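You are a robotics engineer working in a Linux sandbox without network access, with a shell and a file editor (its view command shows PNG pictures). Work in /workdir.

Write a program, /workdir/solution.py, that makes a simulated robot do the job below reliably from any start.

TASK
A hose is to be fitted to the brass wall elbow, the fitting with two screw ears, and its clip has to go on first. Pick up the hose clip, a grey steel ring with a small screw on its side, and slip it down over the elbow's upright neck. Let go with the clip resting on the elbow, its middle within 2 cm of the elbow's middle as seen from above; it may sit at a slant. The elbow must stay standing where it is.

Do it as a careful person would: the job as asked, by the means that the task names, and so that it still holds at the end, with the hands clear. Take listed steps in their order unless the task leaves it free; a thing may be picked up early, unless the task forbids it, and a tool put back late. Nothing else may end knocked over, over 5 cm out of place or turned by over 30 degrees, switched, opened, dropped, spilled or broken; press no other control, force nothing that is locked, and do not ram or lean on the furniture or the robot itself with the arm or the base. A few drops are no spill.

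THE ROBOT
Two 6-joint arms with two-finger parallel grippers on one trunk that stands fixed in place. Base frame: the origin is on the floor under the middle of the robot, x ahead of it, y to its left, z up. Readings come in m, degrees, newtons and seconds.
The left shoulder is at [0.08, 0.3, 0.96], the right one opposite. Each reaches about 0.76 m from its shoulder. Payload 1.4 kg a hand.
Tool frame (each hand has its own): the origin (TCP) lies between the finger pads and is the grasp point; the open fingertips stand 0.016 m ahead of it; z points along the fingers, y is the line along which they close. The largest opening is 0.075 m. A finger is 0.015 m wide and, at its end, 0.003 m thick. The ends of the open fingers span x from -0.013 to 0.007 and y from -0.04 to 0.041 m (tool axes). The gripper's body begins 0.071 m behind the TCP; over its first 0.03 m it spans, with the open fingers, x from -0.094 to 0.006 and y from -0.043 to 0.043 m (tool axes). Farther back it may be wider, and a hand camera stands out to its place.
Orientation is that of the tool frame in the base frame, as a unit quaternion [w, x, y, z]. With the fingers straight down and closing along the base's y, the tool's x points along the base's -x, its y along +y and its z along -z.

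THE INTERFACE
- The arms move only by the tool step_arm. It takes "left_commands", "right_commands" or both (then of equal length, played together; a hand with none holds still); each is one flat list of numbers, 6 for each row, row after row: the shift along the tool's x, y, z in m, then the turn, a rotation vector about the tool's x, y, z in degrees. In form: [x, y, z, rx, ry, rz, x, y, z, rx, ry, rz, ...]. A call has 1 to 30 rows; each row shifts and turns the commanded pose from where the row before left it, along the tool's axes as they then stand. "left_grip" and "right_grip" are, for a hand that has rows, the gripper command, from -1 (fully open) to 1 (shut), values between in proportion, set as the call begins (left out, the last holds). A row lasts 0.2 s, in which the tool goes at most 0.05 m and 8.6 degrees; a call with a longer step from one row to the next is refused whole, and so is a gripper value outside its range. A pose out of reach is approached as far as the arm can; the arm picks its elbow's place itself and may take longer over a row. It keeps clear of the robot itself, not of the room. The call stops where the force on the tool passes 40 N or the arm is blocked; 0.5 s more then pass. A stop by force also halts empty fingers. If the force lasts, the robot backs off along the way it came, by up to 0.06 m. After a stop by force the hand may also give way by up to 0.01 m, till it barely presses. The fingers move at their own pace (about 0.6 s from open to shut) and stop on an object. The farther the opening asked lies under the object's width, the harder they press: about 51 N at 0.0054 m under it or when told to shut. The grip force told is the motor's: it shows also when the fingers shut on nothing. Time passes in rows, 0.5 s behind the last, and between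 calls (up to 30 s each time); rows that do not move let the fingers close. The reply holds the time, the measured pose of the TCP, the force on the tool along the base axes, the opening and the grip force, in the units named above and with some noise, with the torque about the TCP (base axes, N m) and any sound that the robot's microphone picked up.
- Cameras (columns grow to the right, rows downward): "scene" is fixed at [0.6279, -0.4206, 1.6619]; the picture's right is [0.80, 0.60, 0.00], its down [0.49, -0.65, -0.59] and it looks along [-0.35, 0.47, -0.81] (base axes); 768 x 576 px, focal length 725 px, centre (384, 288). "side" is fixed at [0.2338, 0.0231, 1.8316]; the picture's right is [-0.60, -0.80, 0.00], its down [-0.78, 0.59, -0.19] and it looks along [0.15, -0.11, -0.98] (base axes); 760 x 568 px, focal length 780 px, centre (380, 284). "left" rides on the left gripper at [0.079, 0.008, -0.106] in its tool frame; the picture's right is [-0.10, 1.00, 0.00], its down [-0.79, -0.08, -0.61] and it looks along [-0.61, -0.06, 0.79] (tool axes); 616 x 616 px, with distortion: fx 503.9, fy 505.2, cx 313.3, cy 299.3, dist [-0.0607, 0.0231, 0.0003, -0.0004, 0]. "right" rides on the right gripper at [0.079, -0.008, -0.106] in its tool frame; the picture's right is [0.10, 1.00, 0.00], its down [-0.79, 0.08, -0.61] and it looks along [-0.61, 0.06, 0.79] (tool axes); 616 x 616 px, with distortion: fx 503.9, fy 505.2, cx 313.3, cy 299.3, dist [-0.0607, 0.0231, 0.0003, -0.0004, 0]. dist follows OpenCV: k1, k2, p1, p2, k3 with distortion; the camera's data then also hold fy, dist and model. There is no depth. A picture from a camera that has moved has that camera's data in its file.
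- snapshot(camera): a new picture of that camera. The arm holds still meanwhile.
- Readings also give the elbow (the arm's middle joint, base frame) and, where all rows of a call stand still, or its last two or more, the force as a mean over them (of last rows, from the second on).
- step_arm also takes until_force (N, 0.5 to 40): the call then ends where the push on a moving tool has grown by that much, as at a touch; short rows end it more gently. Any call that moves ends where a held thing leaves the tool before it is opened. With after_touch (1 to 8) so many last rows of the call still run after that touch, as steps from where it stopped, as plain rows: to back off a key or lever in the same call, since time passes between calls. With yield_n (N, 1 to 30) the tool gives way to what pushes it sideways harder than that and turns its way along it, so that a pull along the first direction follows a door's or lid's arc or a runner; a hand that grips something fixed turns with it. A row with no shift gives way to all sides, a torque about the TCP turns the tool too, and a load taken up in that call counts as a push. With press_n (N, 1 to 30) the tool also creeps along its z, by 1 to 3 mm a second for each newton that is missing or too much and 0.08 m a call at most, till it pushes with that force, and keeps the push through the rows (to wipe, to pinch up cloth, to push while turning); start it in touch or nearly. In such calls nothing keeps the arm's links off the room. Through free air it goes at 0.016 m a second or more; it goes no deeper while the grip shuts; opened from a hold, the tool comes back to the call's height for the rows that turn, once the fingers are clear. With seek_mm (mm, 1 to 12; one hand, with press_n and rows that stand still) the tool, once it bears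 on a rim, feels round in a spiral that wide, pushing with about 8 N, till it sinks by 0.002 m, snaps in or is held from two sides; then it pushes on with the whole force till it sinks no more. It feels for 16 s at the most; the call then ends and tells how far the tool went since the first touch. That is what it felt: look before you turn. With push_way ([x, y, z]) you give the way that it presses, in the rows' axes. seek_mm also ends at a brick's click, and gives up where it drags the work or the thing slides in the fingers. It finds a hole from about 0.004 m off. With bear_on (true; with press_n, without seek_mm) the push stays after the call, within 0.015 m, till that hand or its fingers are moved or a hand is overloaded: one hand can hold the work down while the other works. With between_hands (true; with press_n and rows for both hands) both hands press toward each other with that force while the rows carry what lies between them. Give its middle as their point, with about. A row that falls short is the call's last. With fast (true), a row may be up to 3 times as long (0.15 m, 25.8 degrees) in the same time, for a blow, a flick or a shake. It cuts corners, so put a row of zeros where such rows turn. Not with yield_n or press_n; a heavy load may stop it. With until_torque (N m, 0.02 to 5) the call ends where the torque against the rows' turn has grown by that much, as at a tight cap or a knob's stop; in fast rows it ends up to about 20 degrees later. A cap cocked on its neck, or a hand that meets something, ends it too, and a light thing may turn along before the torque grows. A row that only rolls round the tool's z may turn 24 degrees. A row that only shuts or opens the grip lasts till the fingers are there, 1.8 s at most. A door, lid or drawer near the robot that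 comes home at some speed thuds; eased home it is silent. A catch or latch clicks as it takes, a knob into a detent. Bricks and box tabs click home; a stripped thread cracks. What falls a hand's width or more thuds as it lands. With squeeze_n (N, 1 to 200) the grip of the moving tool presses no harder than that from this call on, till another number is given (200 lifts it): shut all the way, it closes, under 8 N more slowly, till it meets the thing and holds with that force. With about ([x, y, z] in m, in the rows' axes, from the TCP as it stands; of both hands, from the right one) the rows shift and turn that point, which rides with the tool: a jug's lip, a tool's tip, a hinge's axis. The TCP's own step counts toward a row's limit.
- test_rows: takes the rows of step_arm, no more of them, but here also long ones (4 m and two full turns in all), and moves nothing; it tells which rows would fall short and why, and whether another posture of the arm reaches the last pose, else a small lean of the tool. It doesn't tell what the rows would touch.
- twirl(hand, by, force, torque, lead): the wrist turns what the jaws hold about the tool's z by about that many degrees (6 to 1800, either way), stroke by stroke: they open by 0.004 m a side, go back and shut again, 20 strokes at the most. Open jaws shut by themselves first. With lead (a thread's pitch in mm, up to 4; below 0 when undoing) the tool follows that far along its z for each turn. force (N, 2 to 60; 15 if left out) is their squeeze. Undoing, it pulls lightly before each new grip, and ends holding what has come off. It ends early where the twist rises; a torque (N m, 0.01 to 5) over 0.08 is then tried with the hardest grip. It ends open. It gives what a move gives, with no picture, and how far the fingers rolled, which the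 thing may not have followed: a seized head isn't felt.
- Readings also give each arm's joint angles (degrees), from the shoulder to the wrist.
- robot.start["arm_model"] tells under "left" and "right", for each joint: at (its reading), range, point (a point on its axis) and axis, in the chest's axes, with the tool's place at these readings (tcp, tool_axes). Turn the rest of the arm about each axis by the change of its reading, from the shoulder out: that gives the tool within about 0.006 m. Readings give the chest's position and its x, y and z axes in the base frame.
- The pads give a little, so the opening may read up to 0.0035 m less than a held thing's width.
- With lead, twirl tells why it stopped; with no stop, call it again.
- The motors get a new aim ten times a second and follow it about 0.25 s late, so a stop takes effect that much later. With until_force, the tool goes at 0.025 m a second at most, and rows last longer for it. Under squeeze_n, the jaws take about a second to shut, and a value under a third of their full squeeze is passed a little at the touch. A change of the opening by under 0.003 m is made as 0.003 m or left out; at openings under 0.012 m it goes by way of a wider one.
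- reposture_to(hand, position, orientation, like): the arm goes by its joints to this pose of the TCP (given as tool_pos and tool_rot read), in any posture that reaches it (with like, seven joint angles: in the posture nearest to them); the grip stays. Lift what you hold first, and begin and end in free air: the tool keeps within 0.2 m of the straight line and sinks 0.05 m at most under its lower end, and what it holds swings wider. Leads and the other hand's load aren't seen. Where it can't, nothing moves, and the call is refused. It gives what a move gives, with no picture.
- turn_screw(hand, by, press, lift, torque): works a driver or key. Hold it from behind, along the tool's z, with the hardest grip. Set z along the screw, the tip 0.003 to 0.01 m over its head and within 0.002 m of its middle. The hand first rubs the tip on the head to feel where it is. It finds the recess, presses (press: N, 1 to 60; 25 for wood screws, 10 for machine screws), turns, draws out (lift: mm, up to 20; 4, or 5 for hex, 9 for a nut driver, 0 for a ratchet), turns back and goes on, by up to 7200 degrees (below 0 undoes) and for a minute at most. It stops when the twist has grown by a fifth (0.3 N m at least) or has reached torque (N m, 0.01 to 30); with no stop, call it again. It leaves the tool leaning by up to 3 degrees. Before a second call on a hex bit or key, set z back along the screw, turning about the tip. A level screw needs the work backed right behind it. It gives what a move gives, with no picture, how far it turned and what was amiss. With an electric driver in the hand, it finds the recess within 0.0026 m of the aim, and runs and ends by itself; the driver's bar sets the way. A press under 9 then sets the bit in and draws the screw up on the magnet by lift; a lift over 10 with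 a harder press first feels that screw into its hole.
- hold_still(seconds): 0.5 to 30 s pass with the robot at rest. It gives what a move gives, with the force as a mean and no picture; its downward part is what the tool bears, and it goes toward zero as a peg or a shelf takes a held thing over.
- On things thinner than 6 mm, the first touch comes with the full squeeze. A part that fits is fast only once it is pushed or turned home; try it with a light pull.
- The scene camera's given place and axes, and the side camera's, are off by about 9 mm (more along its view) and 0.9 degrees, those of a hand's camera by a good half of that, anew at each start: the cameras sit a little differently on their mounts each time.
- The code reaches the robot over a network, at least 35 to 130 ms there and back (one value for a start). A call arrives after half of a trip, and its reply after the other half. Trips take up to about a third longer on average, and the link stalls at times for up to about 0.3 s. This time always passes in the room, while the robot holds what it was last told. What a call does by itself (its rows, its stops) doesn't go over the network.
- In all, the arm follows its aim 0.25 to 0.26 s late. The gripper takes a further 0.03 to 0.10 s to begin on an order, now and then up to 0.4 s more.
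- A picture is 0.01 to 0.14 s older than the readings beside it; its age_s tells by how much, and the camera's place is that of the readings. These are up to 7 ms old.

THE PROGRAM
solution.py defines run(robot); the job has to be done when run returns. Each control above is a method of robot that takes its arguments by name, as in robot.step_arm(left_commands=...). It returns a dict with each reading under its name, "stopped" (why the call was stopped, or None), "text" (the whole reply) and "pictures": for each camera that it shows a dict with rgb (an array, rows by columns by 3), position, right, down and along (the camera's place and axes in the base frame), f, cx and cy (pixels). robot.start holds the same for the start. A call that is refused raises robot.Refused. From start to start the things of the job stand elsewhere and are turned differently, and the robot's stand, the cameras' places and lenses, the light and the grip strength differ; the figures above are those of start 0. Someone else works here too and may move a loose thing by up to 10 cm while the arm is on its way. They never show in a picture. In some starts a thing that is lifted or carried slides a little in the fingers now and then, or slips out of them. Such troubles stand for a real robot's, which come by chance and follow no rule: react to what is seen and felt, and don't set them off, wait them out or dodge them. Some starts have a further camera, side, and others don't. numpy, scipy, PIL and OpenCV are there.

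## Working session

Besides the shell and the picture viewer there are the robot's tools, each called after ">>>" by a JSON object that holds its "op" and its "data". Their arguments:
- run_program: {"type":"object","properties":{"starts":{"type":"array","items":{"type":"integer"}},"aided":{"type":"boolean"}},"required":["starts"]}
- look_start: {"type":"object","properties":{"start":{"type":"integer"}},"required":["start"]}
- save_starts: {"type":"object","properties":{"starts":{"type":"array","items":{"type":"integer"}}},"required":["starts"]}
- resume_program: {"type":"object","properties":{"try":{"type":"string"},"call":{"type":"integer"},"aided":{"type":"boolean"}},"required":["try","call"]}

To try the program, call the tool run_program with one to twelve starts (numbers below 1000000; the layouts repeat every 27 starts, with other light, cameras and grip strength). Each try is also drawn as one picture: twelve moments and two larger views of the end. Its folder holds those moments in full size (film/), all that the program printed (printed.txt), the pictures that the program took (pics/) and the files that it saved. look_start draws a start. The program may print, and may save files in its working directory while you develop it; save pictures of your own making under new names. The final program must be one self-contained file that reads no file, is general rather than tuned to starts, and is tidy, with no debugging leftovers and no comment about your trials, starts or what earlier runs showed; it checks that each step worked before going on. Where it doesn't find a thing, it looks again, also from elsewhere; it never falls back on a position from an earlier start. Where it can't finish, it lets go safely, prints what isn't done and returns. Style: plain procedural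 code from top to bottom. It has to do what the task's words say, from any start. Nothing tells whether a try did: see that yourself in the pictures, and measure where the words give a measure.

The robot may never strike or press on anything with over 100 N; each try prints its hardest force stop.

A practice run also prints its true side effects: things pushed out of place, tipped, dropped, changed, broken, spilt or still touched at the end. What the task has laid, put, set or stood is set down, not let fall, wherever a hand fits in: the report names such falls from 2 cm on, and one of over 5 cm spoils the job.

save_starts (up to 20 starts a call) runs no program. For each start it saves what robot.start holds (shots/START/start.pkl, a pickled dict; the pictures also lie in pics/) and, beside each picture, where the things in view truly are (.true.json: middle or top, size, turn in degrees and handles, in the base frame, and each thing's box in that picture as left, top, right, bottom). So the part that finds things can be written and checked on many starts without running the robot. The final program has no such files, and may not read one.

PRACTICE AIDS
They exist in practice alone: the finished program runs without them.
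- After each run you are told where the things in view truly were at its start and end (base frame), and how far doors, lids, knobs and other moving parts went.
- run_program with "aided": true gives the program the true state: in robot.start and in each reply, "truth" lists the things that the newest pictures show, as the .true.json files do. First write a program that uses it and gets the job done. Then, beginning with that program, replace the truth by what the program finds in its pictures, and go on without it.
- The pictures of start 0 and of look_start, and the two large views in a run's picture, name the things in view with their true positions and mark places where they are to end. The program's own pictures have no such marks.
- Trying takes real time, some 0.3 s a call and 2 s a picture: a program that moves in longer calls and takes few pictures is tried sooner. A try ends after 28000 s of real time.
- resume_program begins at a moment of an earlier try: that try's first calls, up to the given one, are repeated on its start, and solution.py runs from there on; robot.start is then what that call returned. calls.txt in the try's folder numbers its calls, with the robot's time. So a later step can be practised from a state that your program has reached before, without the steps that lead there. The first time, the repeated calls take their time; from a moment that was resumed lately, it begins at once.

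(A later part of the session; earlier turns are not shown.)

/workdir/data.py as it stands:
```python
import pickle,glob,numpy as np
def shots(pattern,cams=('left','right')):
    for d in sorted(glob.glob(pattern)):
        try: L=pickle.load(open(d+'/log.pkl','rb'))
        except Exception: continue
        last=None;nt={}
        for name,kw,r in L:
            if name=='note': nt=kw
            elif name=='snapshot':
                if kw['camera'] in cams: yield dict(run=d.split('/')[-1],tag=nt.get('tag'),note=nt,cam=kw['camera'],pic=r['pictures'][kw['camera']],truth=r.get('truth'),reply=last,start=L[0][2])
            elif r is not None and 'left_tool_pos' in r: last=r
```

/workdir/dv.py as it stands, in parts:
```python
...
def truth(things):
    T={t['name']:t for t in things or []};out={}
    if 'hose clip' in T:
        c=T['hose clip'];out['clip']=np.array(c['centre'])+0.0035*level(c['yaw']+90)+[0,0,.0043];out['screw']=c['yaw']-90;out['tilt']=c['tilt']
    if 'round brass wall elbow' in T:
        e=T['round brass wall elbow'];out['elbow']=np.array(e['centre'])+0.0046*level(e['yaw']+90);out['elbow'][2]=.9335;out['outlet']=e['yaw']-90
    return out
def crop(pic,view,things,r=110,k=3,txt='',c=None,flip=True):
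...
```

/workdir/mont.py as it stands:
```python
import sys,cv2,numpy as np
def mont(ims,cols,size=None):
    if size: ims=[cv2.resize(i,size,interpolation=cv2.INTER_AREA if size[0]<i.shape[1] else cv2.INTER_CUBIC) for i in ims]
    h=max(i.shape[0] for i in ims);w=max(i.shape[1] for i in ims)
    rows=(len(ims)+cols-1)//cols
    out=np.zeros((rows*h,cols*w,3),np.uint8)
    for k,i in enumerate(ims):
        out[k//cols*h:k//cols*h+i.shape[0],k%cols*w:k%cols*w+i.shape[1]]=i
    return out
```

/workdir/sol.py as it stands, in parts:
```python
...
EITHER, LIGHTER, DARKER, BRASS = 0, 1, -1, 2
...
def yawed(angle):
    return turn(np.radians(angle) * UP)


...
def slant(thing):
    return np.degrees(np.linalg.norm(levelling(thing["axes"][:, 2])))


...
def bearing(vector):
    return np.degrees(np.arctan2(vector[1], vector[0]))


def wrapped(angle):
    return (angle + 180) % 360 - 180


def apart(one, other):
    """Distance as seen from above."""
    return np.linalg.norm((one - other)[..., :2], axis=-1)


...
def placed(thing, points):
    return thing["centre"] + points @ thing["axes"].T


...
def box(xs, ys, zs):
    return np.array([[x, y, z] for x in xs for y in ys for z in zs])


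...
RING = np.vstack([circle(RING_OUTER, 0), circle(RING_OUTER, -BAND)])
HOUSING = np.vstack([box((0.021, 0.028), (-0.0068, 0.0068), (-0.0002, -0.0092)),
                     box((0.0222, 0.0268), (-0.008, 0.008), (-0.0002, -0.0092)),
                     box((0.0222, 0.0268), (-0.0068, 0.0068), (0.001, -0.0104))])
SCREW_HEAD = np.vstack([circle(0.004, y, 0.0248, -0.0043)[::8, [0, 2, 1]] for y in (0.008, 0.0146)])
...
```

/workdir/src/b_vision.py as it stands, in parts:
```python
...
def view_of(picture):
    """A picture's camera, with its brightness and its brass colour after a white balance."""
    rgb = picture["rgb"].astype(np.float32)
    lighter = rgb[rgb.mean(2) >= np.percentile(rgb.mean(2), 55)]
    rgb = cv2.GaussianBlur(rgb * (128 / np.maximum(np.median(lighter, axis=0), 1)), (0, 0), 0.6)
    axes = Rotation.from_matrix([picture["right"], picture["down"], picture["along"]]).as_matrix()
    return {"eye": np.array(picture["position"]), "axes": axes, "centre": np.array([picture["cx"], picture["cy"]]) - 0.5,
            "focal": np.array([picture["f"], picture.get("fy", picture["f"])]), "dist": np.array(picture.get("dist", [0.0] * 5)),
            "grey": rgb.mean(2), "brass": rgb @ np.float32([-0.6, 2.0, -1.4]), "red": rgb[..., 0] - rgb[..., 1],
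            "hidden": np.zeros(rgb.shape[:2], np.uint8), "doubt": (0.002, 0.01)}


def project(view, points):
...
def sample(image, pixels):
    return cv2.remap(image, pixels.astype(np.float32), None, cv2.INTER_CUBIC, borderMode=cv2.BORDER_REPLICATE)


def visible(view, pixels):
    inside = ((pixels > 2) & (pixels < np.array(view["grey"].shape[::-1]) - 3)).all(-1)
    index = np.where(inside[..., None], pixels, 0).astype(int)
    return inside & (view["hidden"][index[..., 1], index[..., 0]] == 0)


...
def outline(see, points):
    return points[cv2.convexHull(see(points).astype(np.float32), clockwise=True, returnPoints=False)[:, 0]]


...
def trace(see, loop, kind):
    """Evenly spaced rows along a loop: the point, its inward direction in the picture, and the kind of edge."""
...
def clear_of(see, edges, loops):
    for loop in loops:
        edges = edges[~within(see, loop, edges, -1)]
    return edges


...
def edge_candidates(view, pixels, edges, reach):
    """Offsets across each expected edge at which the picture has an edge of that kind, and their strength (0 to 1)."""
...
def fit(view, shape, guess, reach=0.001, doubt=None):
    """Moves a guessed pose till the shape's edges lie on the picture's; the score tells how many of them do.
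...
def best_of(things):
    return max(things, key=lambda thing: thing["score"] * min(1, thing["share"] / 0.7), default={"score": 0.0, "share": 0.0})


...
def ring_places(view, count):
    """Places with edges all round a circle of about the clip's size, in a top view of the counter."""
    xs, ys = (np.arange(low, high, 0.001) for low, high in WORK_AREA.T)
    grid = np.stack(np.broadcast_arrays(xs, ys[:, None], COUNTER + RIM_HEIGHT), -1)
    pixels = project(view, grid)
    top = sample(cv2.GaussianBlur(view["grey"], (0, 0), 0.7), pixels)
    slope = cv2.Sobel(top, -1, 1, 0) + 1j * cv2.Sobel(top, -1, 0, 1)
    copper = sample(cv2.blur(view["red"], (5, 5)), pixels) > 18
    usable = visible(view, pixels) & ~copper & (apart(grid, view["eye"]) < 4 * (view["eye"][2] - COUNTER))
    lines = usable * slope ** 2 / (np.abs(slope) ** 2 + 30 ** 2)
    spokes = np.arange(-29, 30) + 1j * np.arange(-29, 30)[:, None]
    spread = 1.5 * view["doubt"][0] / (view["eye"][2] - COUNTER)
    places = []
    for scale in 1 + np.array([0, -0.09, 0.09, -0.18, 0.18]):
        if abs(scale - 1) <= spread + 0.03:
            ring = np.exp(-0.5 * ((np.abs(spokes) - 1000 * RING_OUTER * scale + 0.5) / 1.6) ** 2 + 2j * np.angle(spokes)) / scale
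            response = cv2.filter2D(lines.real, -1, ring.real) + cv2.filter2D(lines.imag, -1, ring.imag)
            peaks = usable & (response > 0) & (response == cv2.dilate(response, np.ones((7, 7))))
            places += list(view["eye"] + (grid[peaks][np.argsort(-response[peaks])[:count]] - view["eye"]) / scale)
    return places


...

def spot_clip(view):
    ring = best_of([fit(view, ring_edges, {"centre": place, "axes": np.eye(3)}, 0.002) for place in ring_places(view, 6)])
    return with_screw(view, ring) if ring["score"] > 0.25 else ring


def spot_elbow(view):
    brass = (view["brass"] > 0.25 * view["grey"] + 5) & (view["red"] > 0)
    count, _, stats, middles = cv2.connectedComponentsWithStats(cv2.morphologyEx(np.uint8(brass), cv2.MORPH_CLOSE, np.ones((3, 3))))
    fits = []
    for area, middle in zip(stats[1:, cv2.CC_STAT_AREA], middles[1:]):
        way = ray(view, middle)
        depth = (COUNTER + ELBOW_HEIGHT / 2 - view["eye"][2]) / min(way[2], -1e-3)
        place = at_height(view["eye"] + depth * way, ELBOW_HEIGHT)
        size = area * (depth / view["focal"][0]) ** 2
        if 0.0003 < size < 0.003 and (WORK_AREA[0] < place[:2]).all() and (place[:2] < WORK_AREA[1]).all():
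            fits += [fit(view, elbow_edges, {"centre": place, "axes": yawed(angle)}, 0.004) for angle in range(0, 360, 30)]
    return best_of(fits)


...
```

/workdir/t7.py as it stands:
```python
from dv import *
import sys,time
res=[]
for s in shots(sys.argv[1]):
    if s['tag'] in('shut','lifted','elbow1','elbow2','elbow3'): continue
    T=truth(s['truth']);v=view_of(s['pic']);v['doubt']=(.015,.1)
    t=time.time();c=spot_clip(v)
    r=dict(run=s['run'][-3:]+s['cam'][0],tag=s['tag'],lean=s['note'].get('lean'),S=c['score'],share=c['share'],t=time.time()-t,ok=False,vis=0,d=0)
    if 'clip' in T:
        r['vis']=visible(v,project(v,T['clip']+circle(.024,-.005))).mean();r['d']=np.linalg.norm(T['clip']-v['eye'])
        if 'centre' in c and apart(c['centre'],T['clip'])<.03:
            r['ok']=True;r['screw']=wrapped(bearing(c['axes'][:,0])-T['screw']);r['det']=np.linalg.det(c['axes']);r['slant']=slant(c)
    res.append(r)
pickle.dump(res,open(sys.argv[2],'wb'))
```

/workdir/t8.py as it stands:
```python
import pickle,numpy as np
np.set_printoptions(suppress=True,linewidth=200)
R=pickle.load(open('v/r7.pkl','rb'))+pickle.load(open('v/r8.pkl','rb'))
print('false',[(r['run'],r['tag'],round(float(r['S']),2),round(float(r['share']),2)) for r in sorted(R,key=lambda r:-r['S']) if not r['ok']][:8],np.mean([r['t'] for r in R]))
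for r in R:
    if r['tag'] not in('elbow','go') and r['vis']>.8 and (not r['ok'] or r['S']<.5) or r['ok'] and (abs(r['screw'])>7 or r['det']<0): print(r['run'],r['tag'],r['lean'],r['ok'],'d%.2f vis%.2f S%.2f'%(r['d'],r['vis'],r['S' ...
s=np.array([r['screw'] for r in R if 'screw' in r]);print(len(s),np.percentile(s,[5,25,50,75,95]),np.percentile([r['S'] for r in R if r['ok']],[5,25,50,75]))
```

View /workdir/v/m1.jpg

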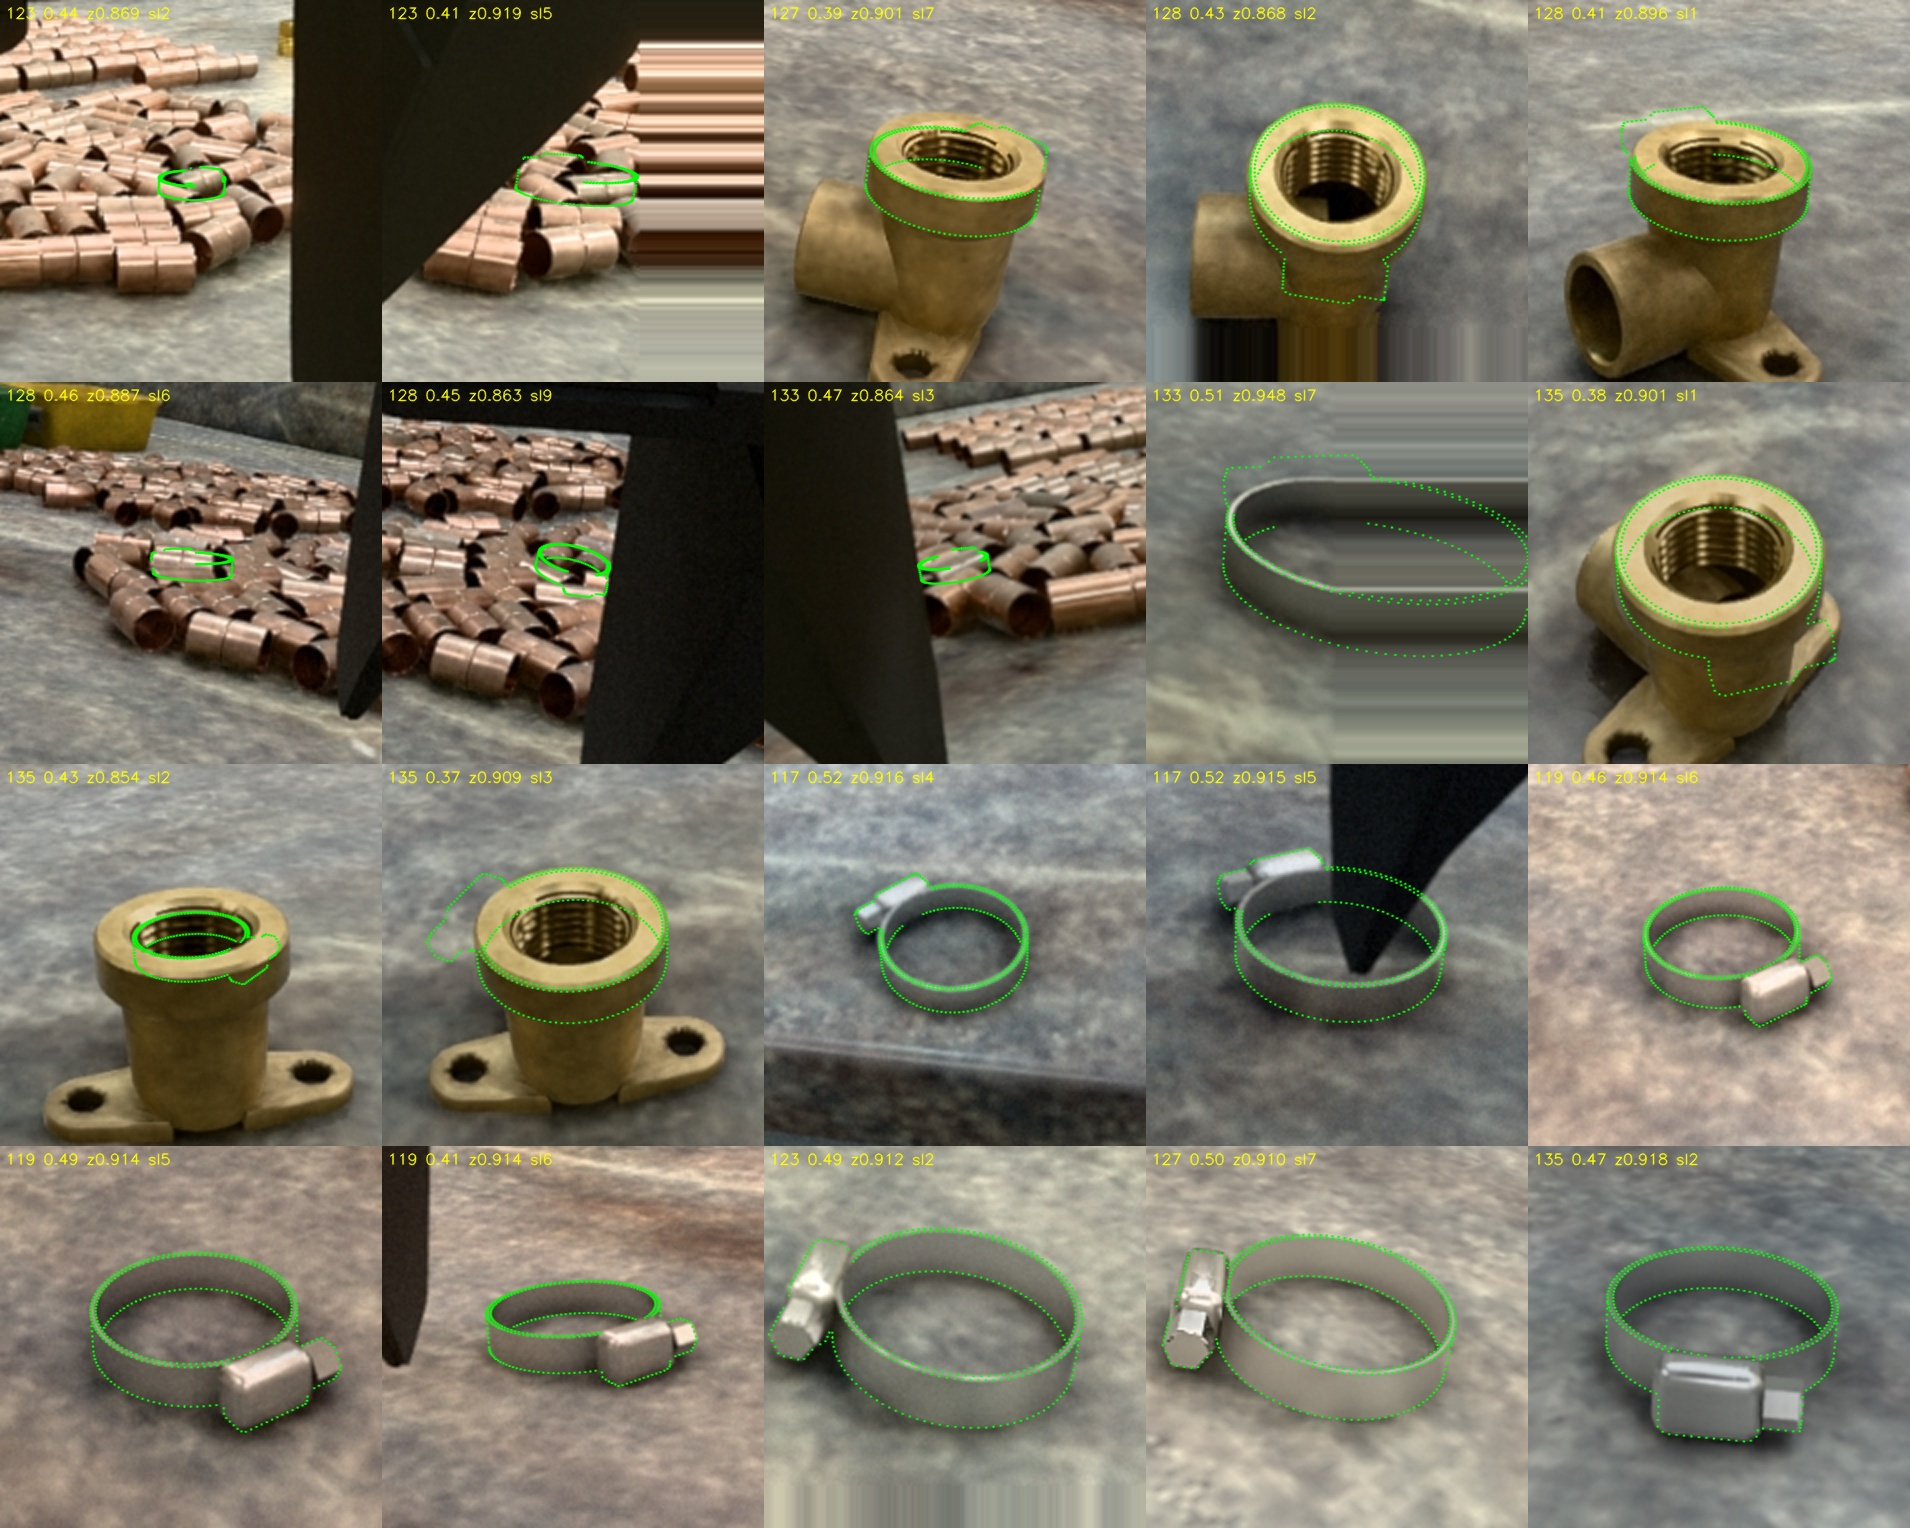

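```bash
cd /workdir && python - <<'E'
s=open('src/b_vision.py').read()
s=s.replace('''"red": rgb[..., 0] - rgb[..., 1],''','''"warm": (rgb[..., 0] - rgb[..., 2]) / (rgb.mean(2) + 10),''')
s=s.replace('''    copper = sample(cv2.blur(view["red"], (5, 5)), pixels) > 18
    usable = visible(view, pixels) & ~copper &''','''    coloured = sample(cv2.blur(view["warm"], (5, 5)), pixels) > 0.3
    usable = visible(view, pixels) & ~coloured &''')
s=s.replace('''& (view["red"] > 0)''','''& (view["warm"] > 0.2)''')
s=s.replace('''    ring = best_of([fit(view, ring_edges, {"centre": place, "axes": np.eye(3)}, 0.002) for place in ring_places(view, 6)])
''','''    rings = [fit(view, ring_edges, {"centre": place, "axes": np.eye(3)}, 0.002) for place in ring_places(view, 6)]
    ring = best_of([ring for ring in rings if is_grey(view, ring)])
''')
s=s.replace('''def spot_clip(view):''','''def is_grey(view, ring):
    return np.median(sample(view["warm"], project(view, placed(ring, RING))[None])) < 0.2


def spot_clip(view):''')
open('src/b_vision.py','w').write(s)
E
cat src/*.py > sol.py
export OMP_NUM_THREADS=1; (python t7.py 'runs/007_start*' v/r7.pkl & python t7.py 'runs/008_start*' v/r8.pkl; wait); python t8.py
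python - <<'E'
from dv import *
np.set_printoptions(suppress=True)
def rp(r,h):
    w,x,y,z=r[h+'_tool_rot'];return np.array(r[h+'_tool_pos']),Rotation.from_quat([x,y,z,w]).as_matrix()
first=1
for s in shots('runs/007_start109'):
    if first:
        p,A=rp(s['start'],s['cam']);print('start',np.round(A.T@(s['start']['pictures'][s['cam']]['position']-p)*1e3,1));first=0;print({k:v for k,v in s['pic'].items() if k!='rgb'})
    p,A=rp(s['reply'],s['cam']);print(s['tag'],np.round(A.T@(s['pic']['position']-p)*1e3,1),s['reply'][s['cam']+'_grip_width'],s['reply'][s['cam']+'_finger_force'],s['reply'][s['cam']+'_wrist_force'])
E
```

```text
false [('130r', 'clip', 0.79, 1.0), ('133l', 'elbow', 0.51, 0.37), ('128r', 'go', 0.47, 1.0), ('128r', 'elbow', 0.46, 1.0), ('128r', 'elbow', 0.45, 0.38), ('127r', 'elbow', 0.43, 1.0), ('123l', 'elbow', 0.42, 0.8), ('108r', 'look2', 0.41, 1.0)] 0.7221453505826284
108r look2 24 False d0.24 vis1.00 S0.41 [999   0   0]
119r far 36 True d0.29 vis1.00 S0.46 [3. 1. 6.]
119r look1 36 True d0.22 vis1.00 S0.49 [3. 1. 5.]
119r look2 36 True d0.25 vis1.00 S0.41 [4. 1. 6.]
123l elbow 30 True d0.34 vis1.00 S0.45 [-21.   1.   3.]
123l elbow 40 True d0.34 vis1.00 S0.43 [-21.   1.   4.]
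123l elbow 40 True d0.32 vis1.00 S0.27 [152.   1.   3.]
123l elbow 40 True d0.34 vis1.00 S0.39 [159.   1.   4.]
123r clip 40 True d0.19 vis1.00 S0.49 [3. 1. 2.]
127r clip 25 True d0.14 vis0.50 S0.80 [-7.  1.  5.]
127r clip 40 True d0.19 vis1.00 S0.50 [-3.  1.  7.]
130r elbow 40 True d0.21 vis1.00 S0.49 [7. 1. 3.]
130r clip 25 False d0.20 vis1.00 S0.79 [999   0   0]
130r clip 40 True d0.19 vis1.00 S0.58 [31.  1.  4.]
130r clip 25 True d0.19 vis1.00 S0.73 [32.  1.  4.]
133l elbow 25 True d0.22 vis1.00 S0.60 [37.  1.  5.]
133l elbow 30 True d0.29 vis1.00 S0.46 [11.  1.  5.]
133l elbow 40 True d0.26 vis1.00 S0.38 [163.   1.   6.]
133l elbow 40 True d0.28 vis1.00 S0.41 [46.  1.  6.]
133l clip 25 True d0.20 vis0.69 S0.63 [38.  1.  5.]
133l clip 25 True d0.18 vis1.00 S0.67 [40.  1.  5.]
135l elbow 25 True d0.35 vis1.00 S0.24 [10.  1.  2.]
135l elbow 40 True d0.38 vis1.00 S0.49 [18.  1.  2.]
135l elbow 40 True d0.35 vis1.00 S0.22 [7. 1. 5.]
135r clip 40 True d0.19 vis1.00 S0.47 [-0.  1.  2.]
126 [-4.46753224 -1.05259834  1.16466498  3.61137138 35.64644714] [0.39323667 0.56984103 0.6675592  0.73988316]
start [  79.2    8.3 -107.8]
{'position': array([ 0.322 , -0.0014,  1.0807]), 'right': array([0.0064, 0.9989, 0.0463]), 'down': array([ 0.269 , -0.0464,  0.962 ]), 'along': array([ 0.9632,  0.0063, -0.269 ]), 'f': 503.9, 'cx': 313.3, 'cy': 299.3, 'fy': 505.2, 'dist': array([-0.0607,  0.0231,  0.0003, -0.0004,  0.    ]), 'model': 'radial', 'age_s': 0.039}
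far [  78.7    8.2 -106.9] 0.075 0.1 [-7.3, 8.7, -5.9]
look1 [  78.7    8.1 -107.4] 0.075 0.0 [-6.0, 4.8, -3.0]
look2 [  78.8    8.5 -107.3] 0.075 0.0 [-0.9, 1.2, 1.0]
look3 [  78.7    8.4 -107. ] 0.075 0.0 [5.9, -5.9, 0.9]
down [  78.8    8.2 -106.7] 0.075 0.0 [-0.5, -0.4, -0.2]
shut [  78.7    8.3 -106.8] 0.0412 23.3 [-0.7, 0.4, 0.3]
lifted [  78.7    8.2 -106.6] 0.0412 22.8 [0.8, 0.0, -1.9]
elbow1 [  79.2    8.4 -107.1] 0.0412 23.3 [6.2, -0.6, 3.3]
elbow2 [  78.8    8.6 -106.9] 0.0412 23.0 [-3.6, 0.3, -1.2]
elbow3 [  78.9    8.3 -107. ] 0.0412 23.3 [1.2, 0.2, 1.9]
```

```bash
cd /workdir && cat > t9.py <<'E'
from dv import *
R=pickle.load(open('v/r7.pkl','rb'))+pickle.load(open('v/r8.pkl','rb'))
idx=set([i for i in np.argsort([-r['S'] for r in R]) if not R[i]['ok']][:9]+[i for i in range(len(R)) if R[i]['ok'] and R[i]['S']>.55 and abs(R[i]['screw'])>15])
ims=[];i=-1
for s in shots('runs/00[78]_start*'):
    if s['tag'] in('shut','lifted','elbow1','elbow2','elbow3'): continue
    i+=1
    if i not in idx: continue
    v=view_of(s['pic']);v['doubt']=(.015,.1);c=spot_clip(v)
    ims.append((R[i]['ok'],crop(s['pic'],v,[(clip_edges,c)],r=95,k=2,txt=f"{s['run'][-3:]} {c['score']:.2f} z{c['centre'][2]:.3f} sl{slant(c):.0f} w{np.median(sample(v['warm'], project(v, placed(c, RING))[None])):.2f}")))
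cv2.imwrite('v/m1.jpg',mont([x[1] for x in sorted(ims,key=lambda x:x[0])],5))
E
OMP_NUM_THREADS=1 python t9.py
```

```text
(no output)
```

View /workdir/v/m1.jpg

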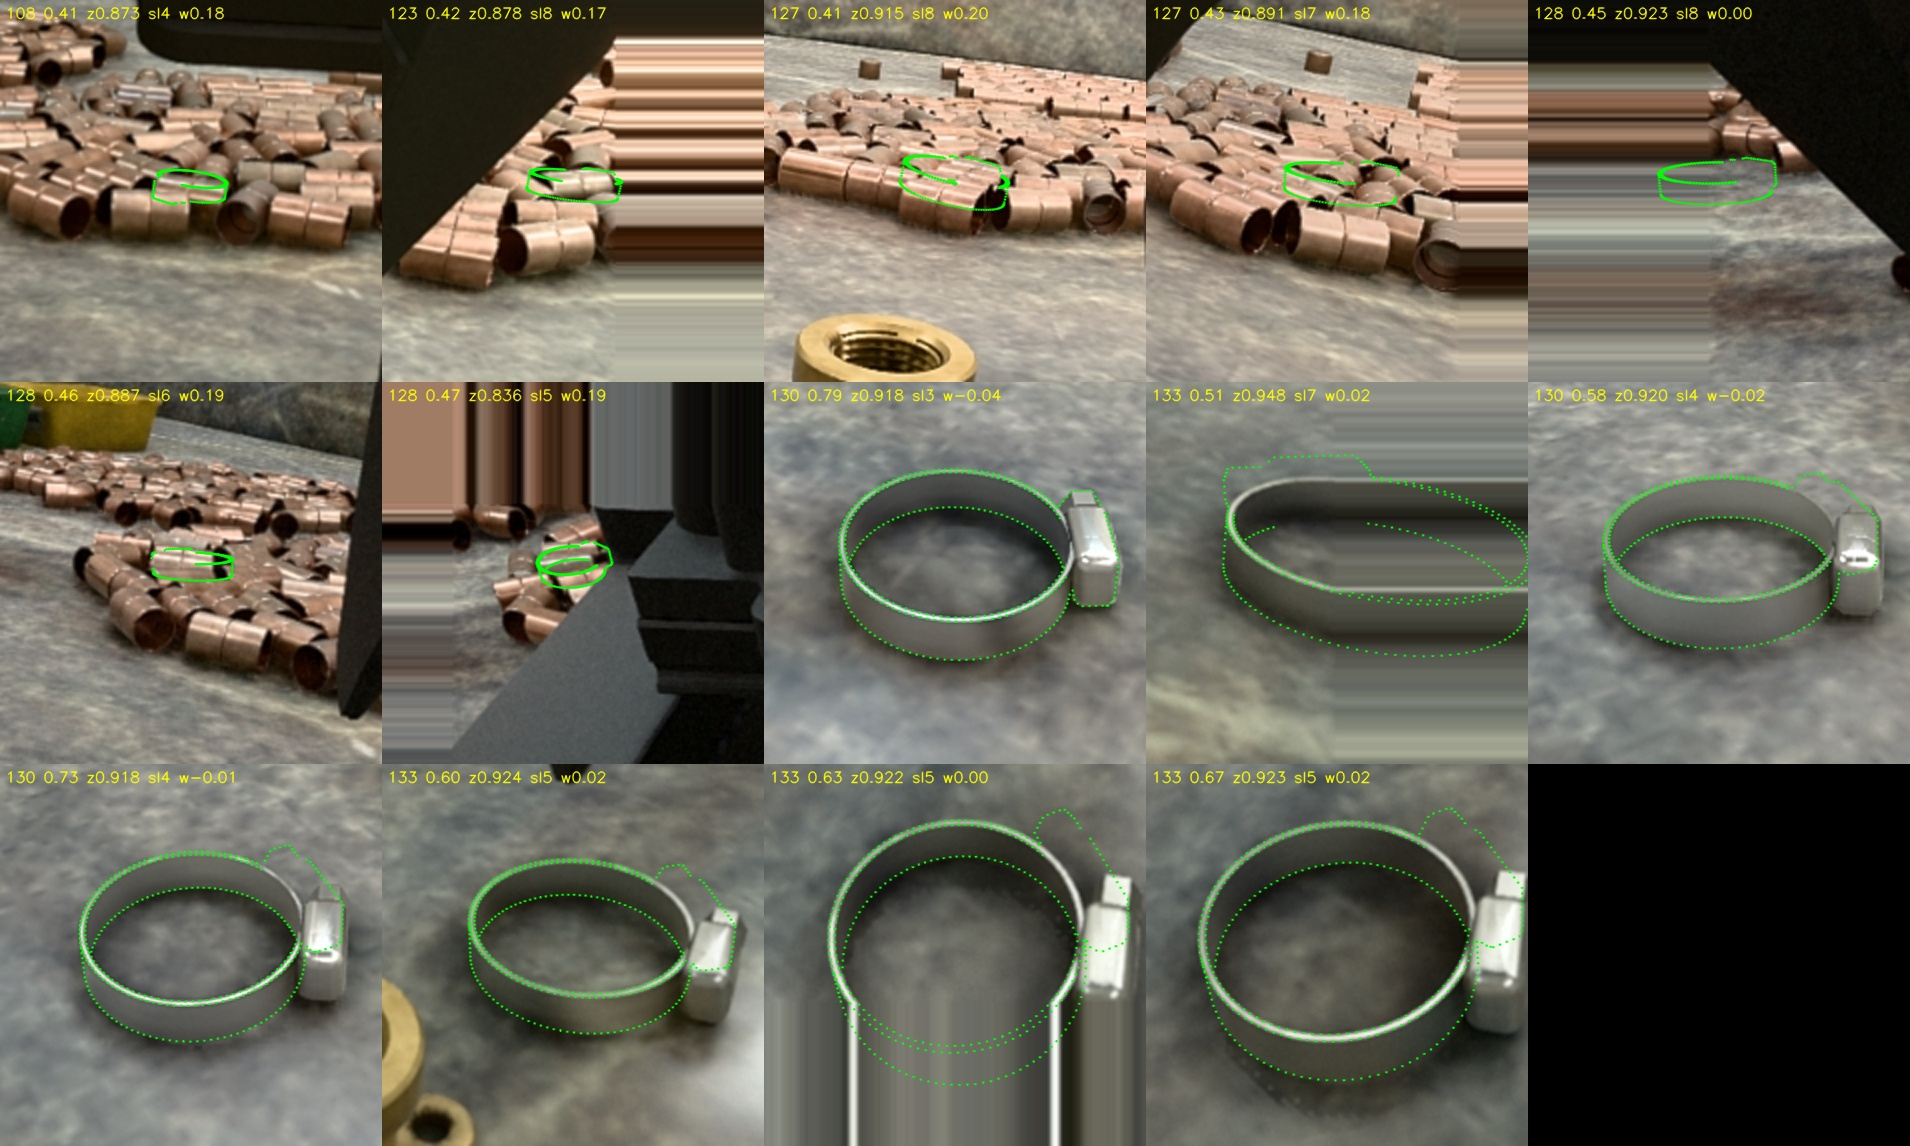

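```bash
cd /workdir && cat > t10.py <<'E'
from dv import *
import os,itertools
if not os.path.exists('v/rings.pkl'):
    V=[]
    for s in shots('runs/00[78]_start*'):
        if s['tag'] in('shut','lifted','elbow1','elbow2','elbow3'): continue
        T=truth(s['truth']);v=view_of(s['pic']);v['doubt']=(.015,.1)
        if 'clip' not in T: continue
        c=best_of([r for r in [fit(v, ring_edges, {"centre": place, "axes": np.eye(3)}, 0.002) for place in ring_places(v, 3)] if is_grey(v,r)])
        if c['score']<.4 or apart(c['centre'],T['clip'])>.03 or c['share']<.8 or np.linalg.norm(c['centre']-v['eye'])>.31: continue
        w=np.median(sample(v['warm'], project(v, placed(c, RING))[None]))
        v['brass']=v['grey'];del v['warm'];V.append([v,c,T['screw'],w])
    pickle.dump(V,open('v/rings.pkl','wb'))
V=pickle.load(open('v/rings.pkl','rb'));print(len(V),np.round(sorted(x[3] for x in V)[-5:],2))
TOP=box((.0219,.0271),(-.0074,.0074),(.0008,))
def parts(see):
    ring, housing, head = (outline(see, part) for part in (RING, HOUSING, SCREW_HEAD))
    o=np.vstack([clear_of(see, trace(see, housing, LIGHTER), [ring, head]),clear_of(see, trace(see, head, LIGHTER), [ring, housing])])
    e=o.copy();e[:,5]=EITHER
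    return [o,e,trace(see,outline(see,TOP),LIGHTER)]
ang=np.arange(0,360,3);S={}
for n,(v,c,t,w) in enumerate(V):
    for a in ang:
        A=c['axes']@yawed(a);see=lambda p:project(v,c['centre']+p@A.T)
        for k,E in enumerate(parts(see)):
            px=see(E[:,:3]);o,st=edge_candidates(v,px,E,4)
            for pw in(.5,1,2,3):
                for sg in(.8,1.2,1.8): S.setdefault((k,pw,sg),np.zeros((len(V),len(ang),2)))[n,a//3]=(visible(v,px)*(st**pw*np.exp(-.5*(o/sg)**2)).max(1)).sum(),len(E)
tr=np.array([t-bearing(c['axes'][:,0]) for v,c,t,w in V])
for ks in((0,),(1,),(2,),(0,2),(1,2),(0,1,2)):
    out=[]
    for pw in(.5,1,2,3):
        for sg in(.8,1.2,1.8):
            X=sum(S[k,pw,sg] for k in ks);sc=X[...,0]/(X[...,1]+10);err=wrapped(ang[sc.argmax(1)]-tr)
            near=np.abs(wrapped(ang[None]-tr[:,None]))<12
            ratio=np.where(near,sc,0).max(1)/np.where(np.abs(wrapped(ang[None]-tr[:,None]))>20,sc,0).max(1)
            out.append('%d(%.2f)'%((np.abs(err)>10).sum(),np.percentile(ratio,5)))
    print(ks,*out)
E
OMP_NUM_THREADS=1 python t10.py
```

```text
112 [0.04 0.04 0.05 0.05 0.05]
(0,) 11(0.96) 10(1.01) 9(1.00) 9(0.97) 6(1.07) 6(1.10) 8(0.99) 4(1.05) 3(1.13) 7(0.96) 6(1.02) 3(1.13)
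(1,) 8(0.95) 9(0.98) 9(0.95) 5(1.09) 6(1.02) 5(1.04) 5(1.17) 4(1.16) 4(1.17) 4(1.12) 4(1.14) 4(1.21)
(2,) 18(0.91) 9(0.96) 4(1.06) 12(1.05) 4(1.18) 3(1.19) 6(1.20) 2(1.25) 2(1.18) 7(1.25) 2(1.20) 2(1.19)
(0, 2) 6(1.13) 3(1.18) 2(1.22) 2(1.32) 0(1.37) 0(1.40) 1(1.41) 0(1.49) 0(1.51) 0(1.40) 0(1.50) 1(1.55)
(1, 2) 2(1.19) 2(1.21) 2(1.19) 1(1.33) 1(1.30) 1(1.24) 0(1.39) 0(1.39) 2(1.37) 0(1.43) 1(1.43) 1(1.44)
(0, 1, 2) 5(1.15) 2(1.21) 2(1.23) 1(1.31) 0(1.36) 0(1.34) 0(1.38) 0(1.46) 0(1.42) 1(1.32) 1(1.48) 1(1.47)
```

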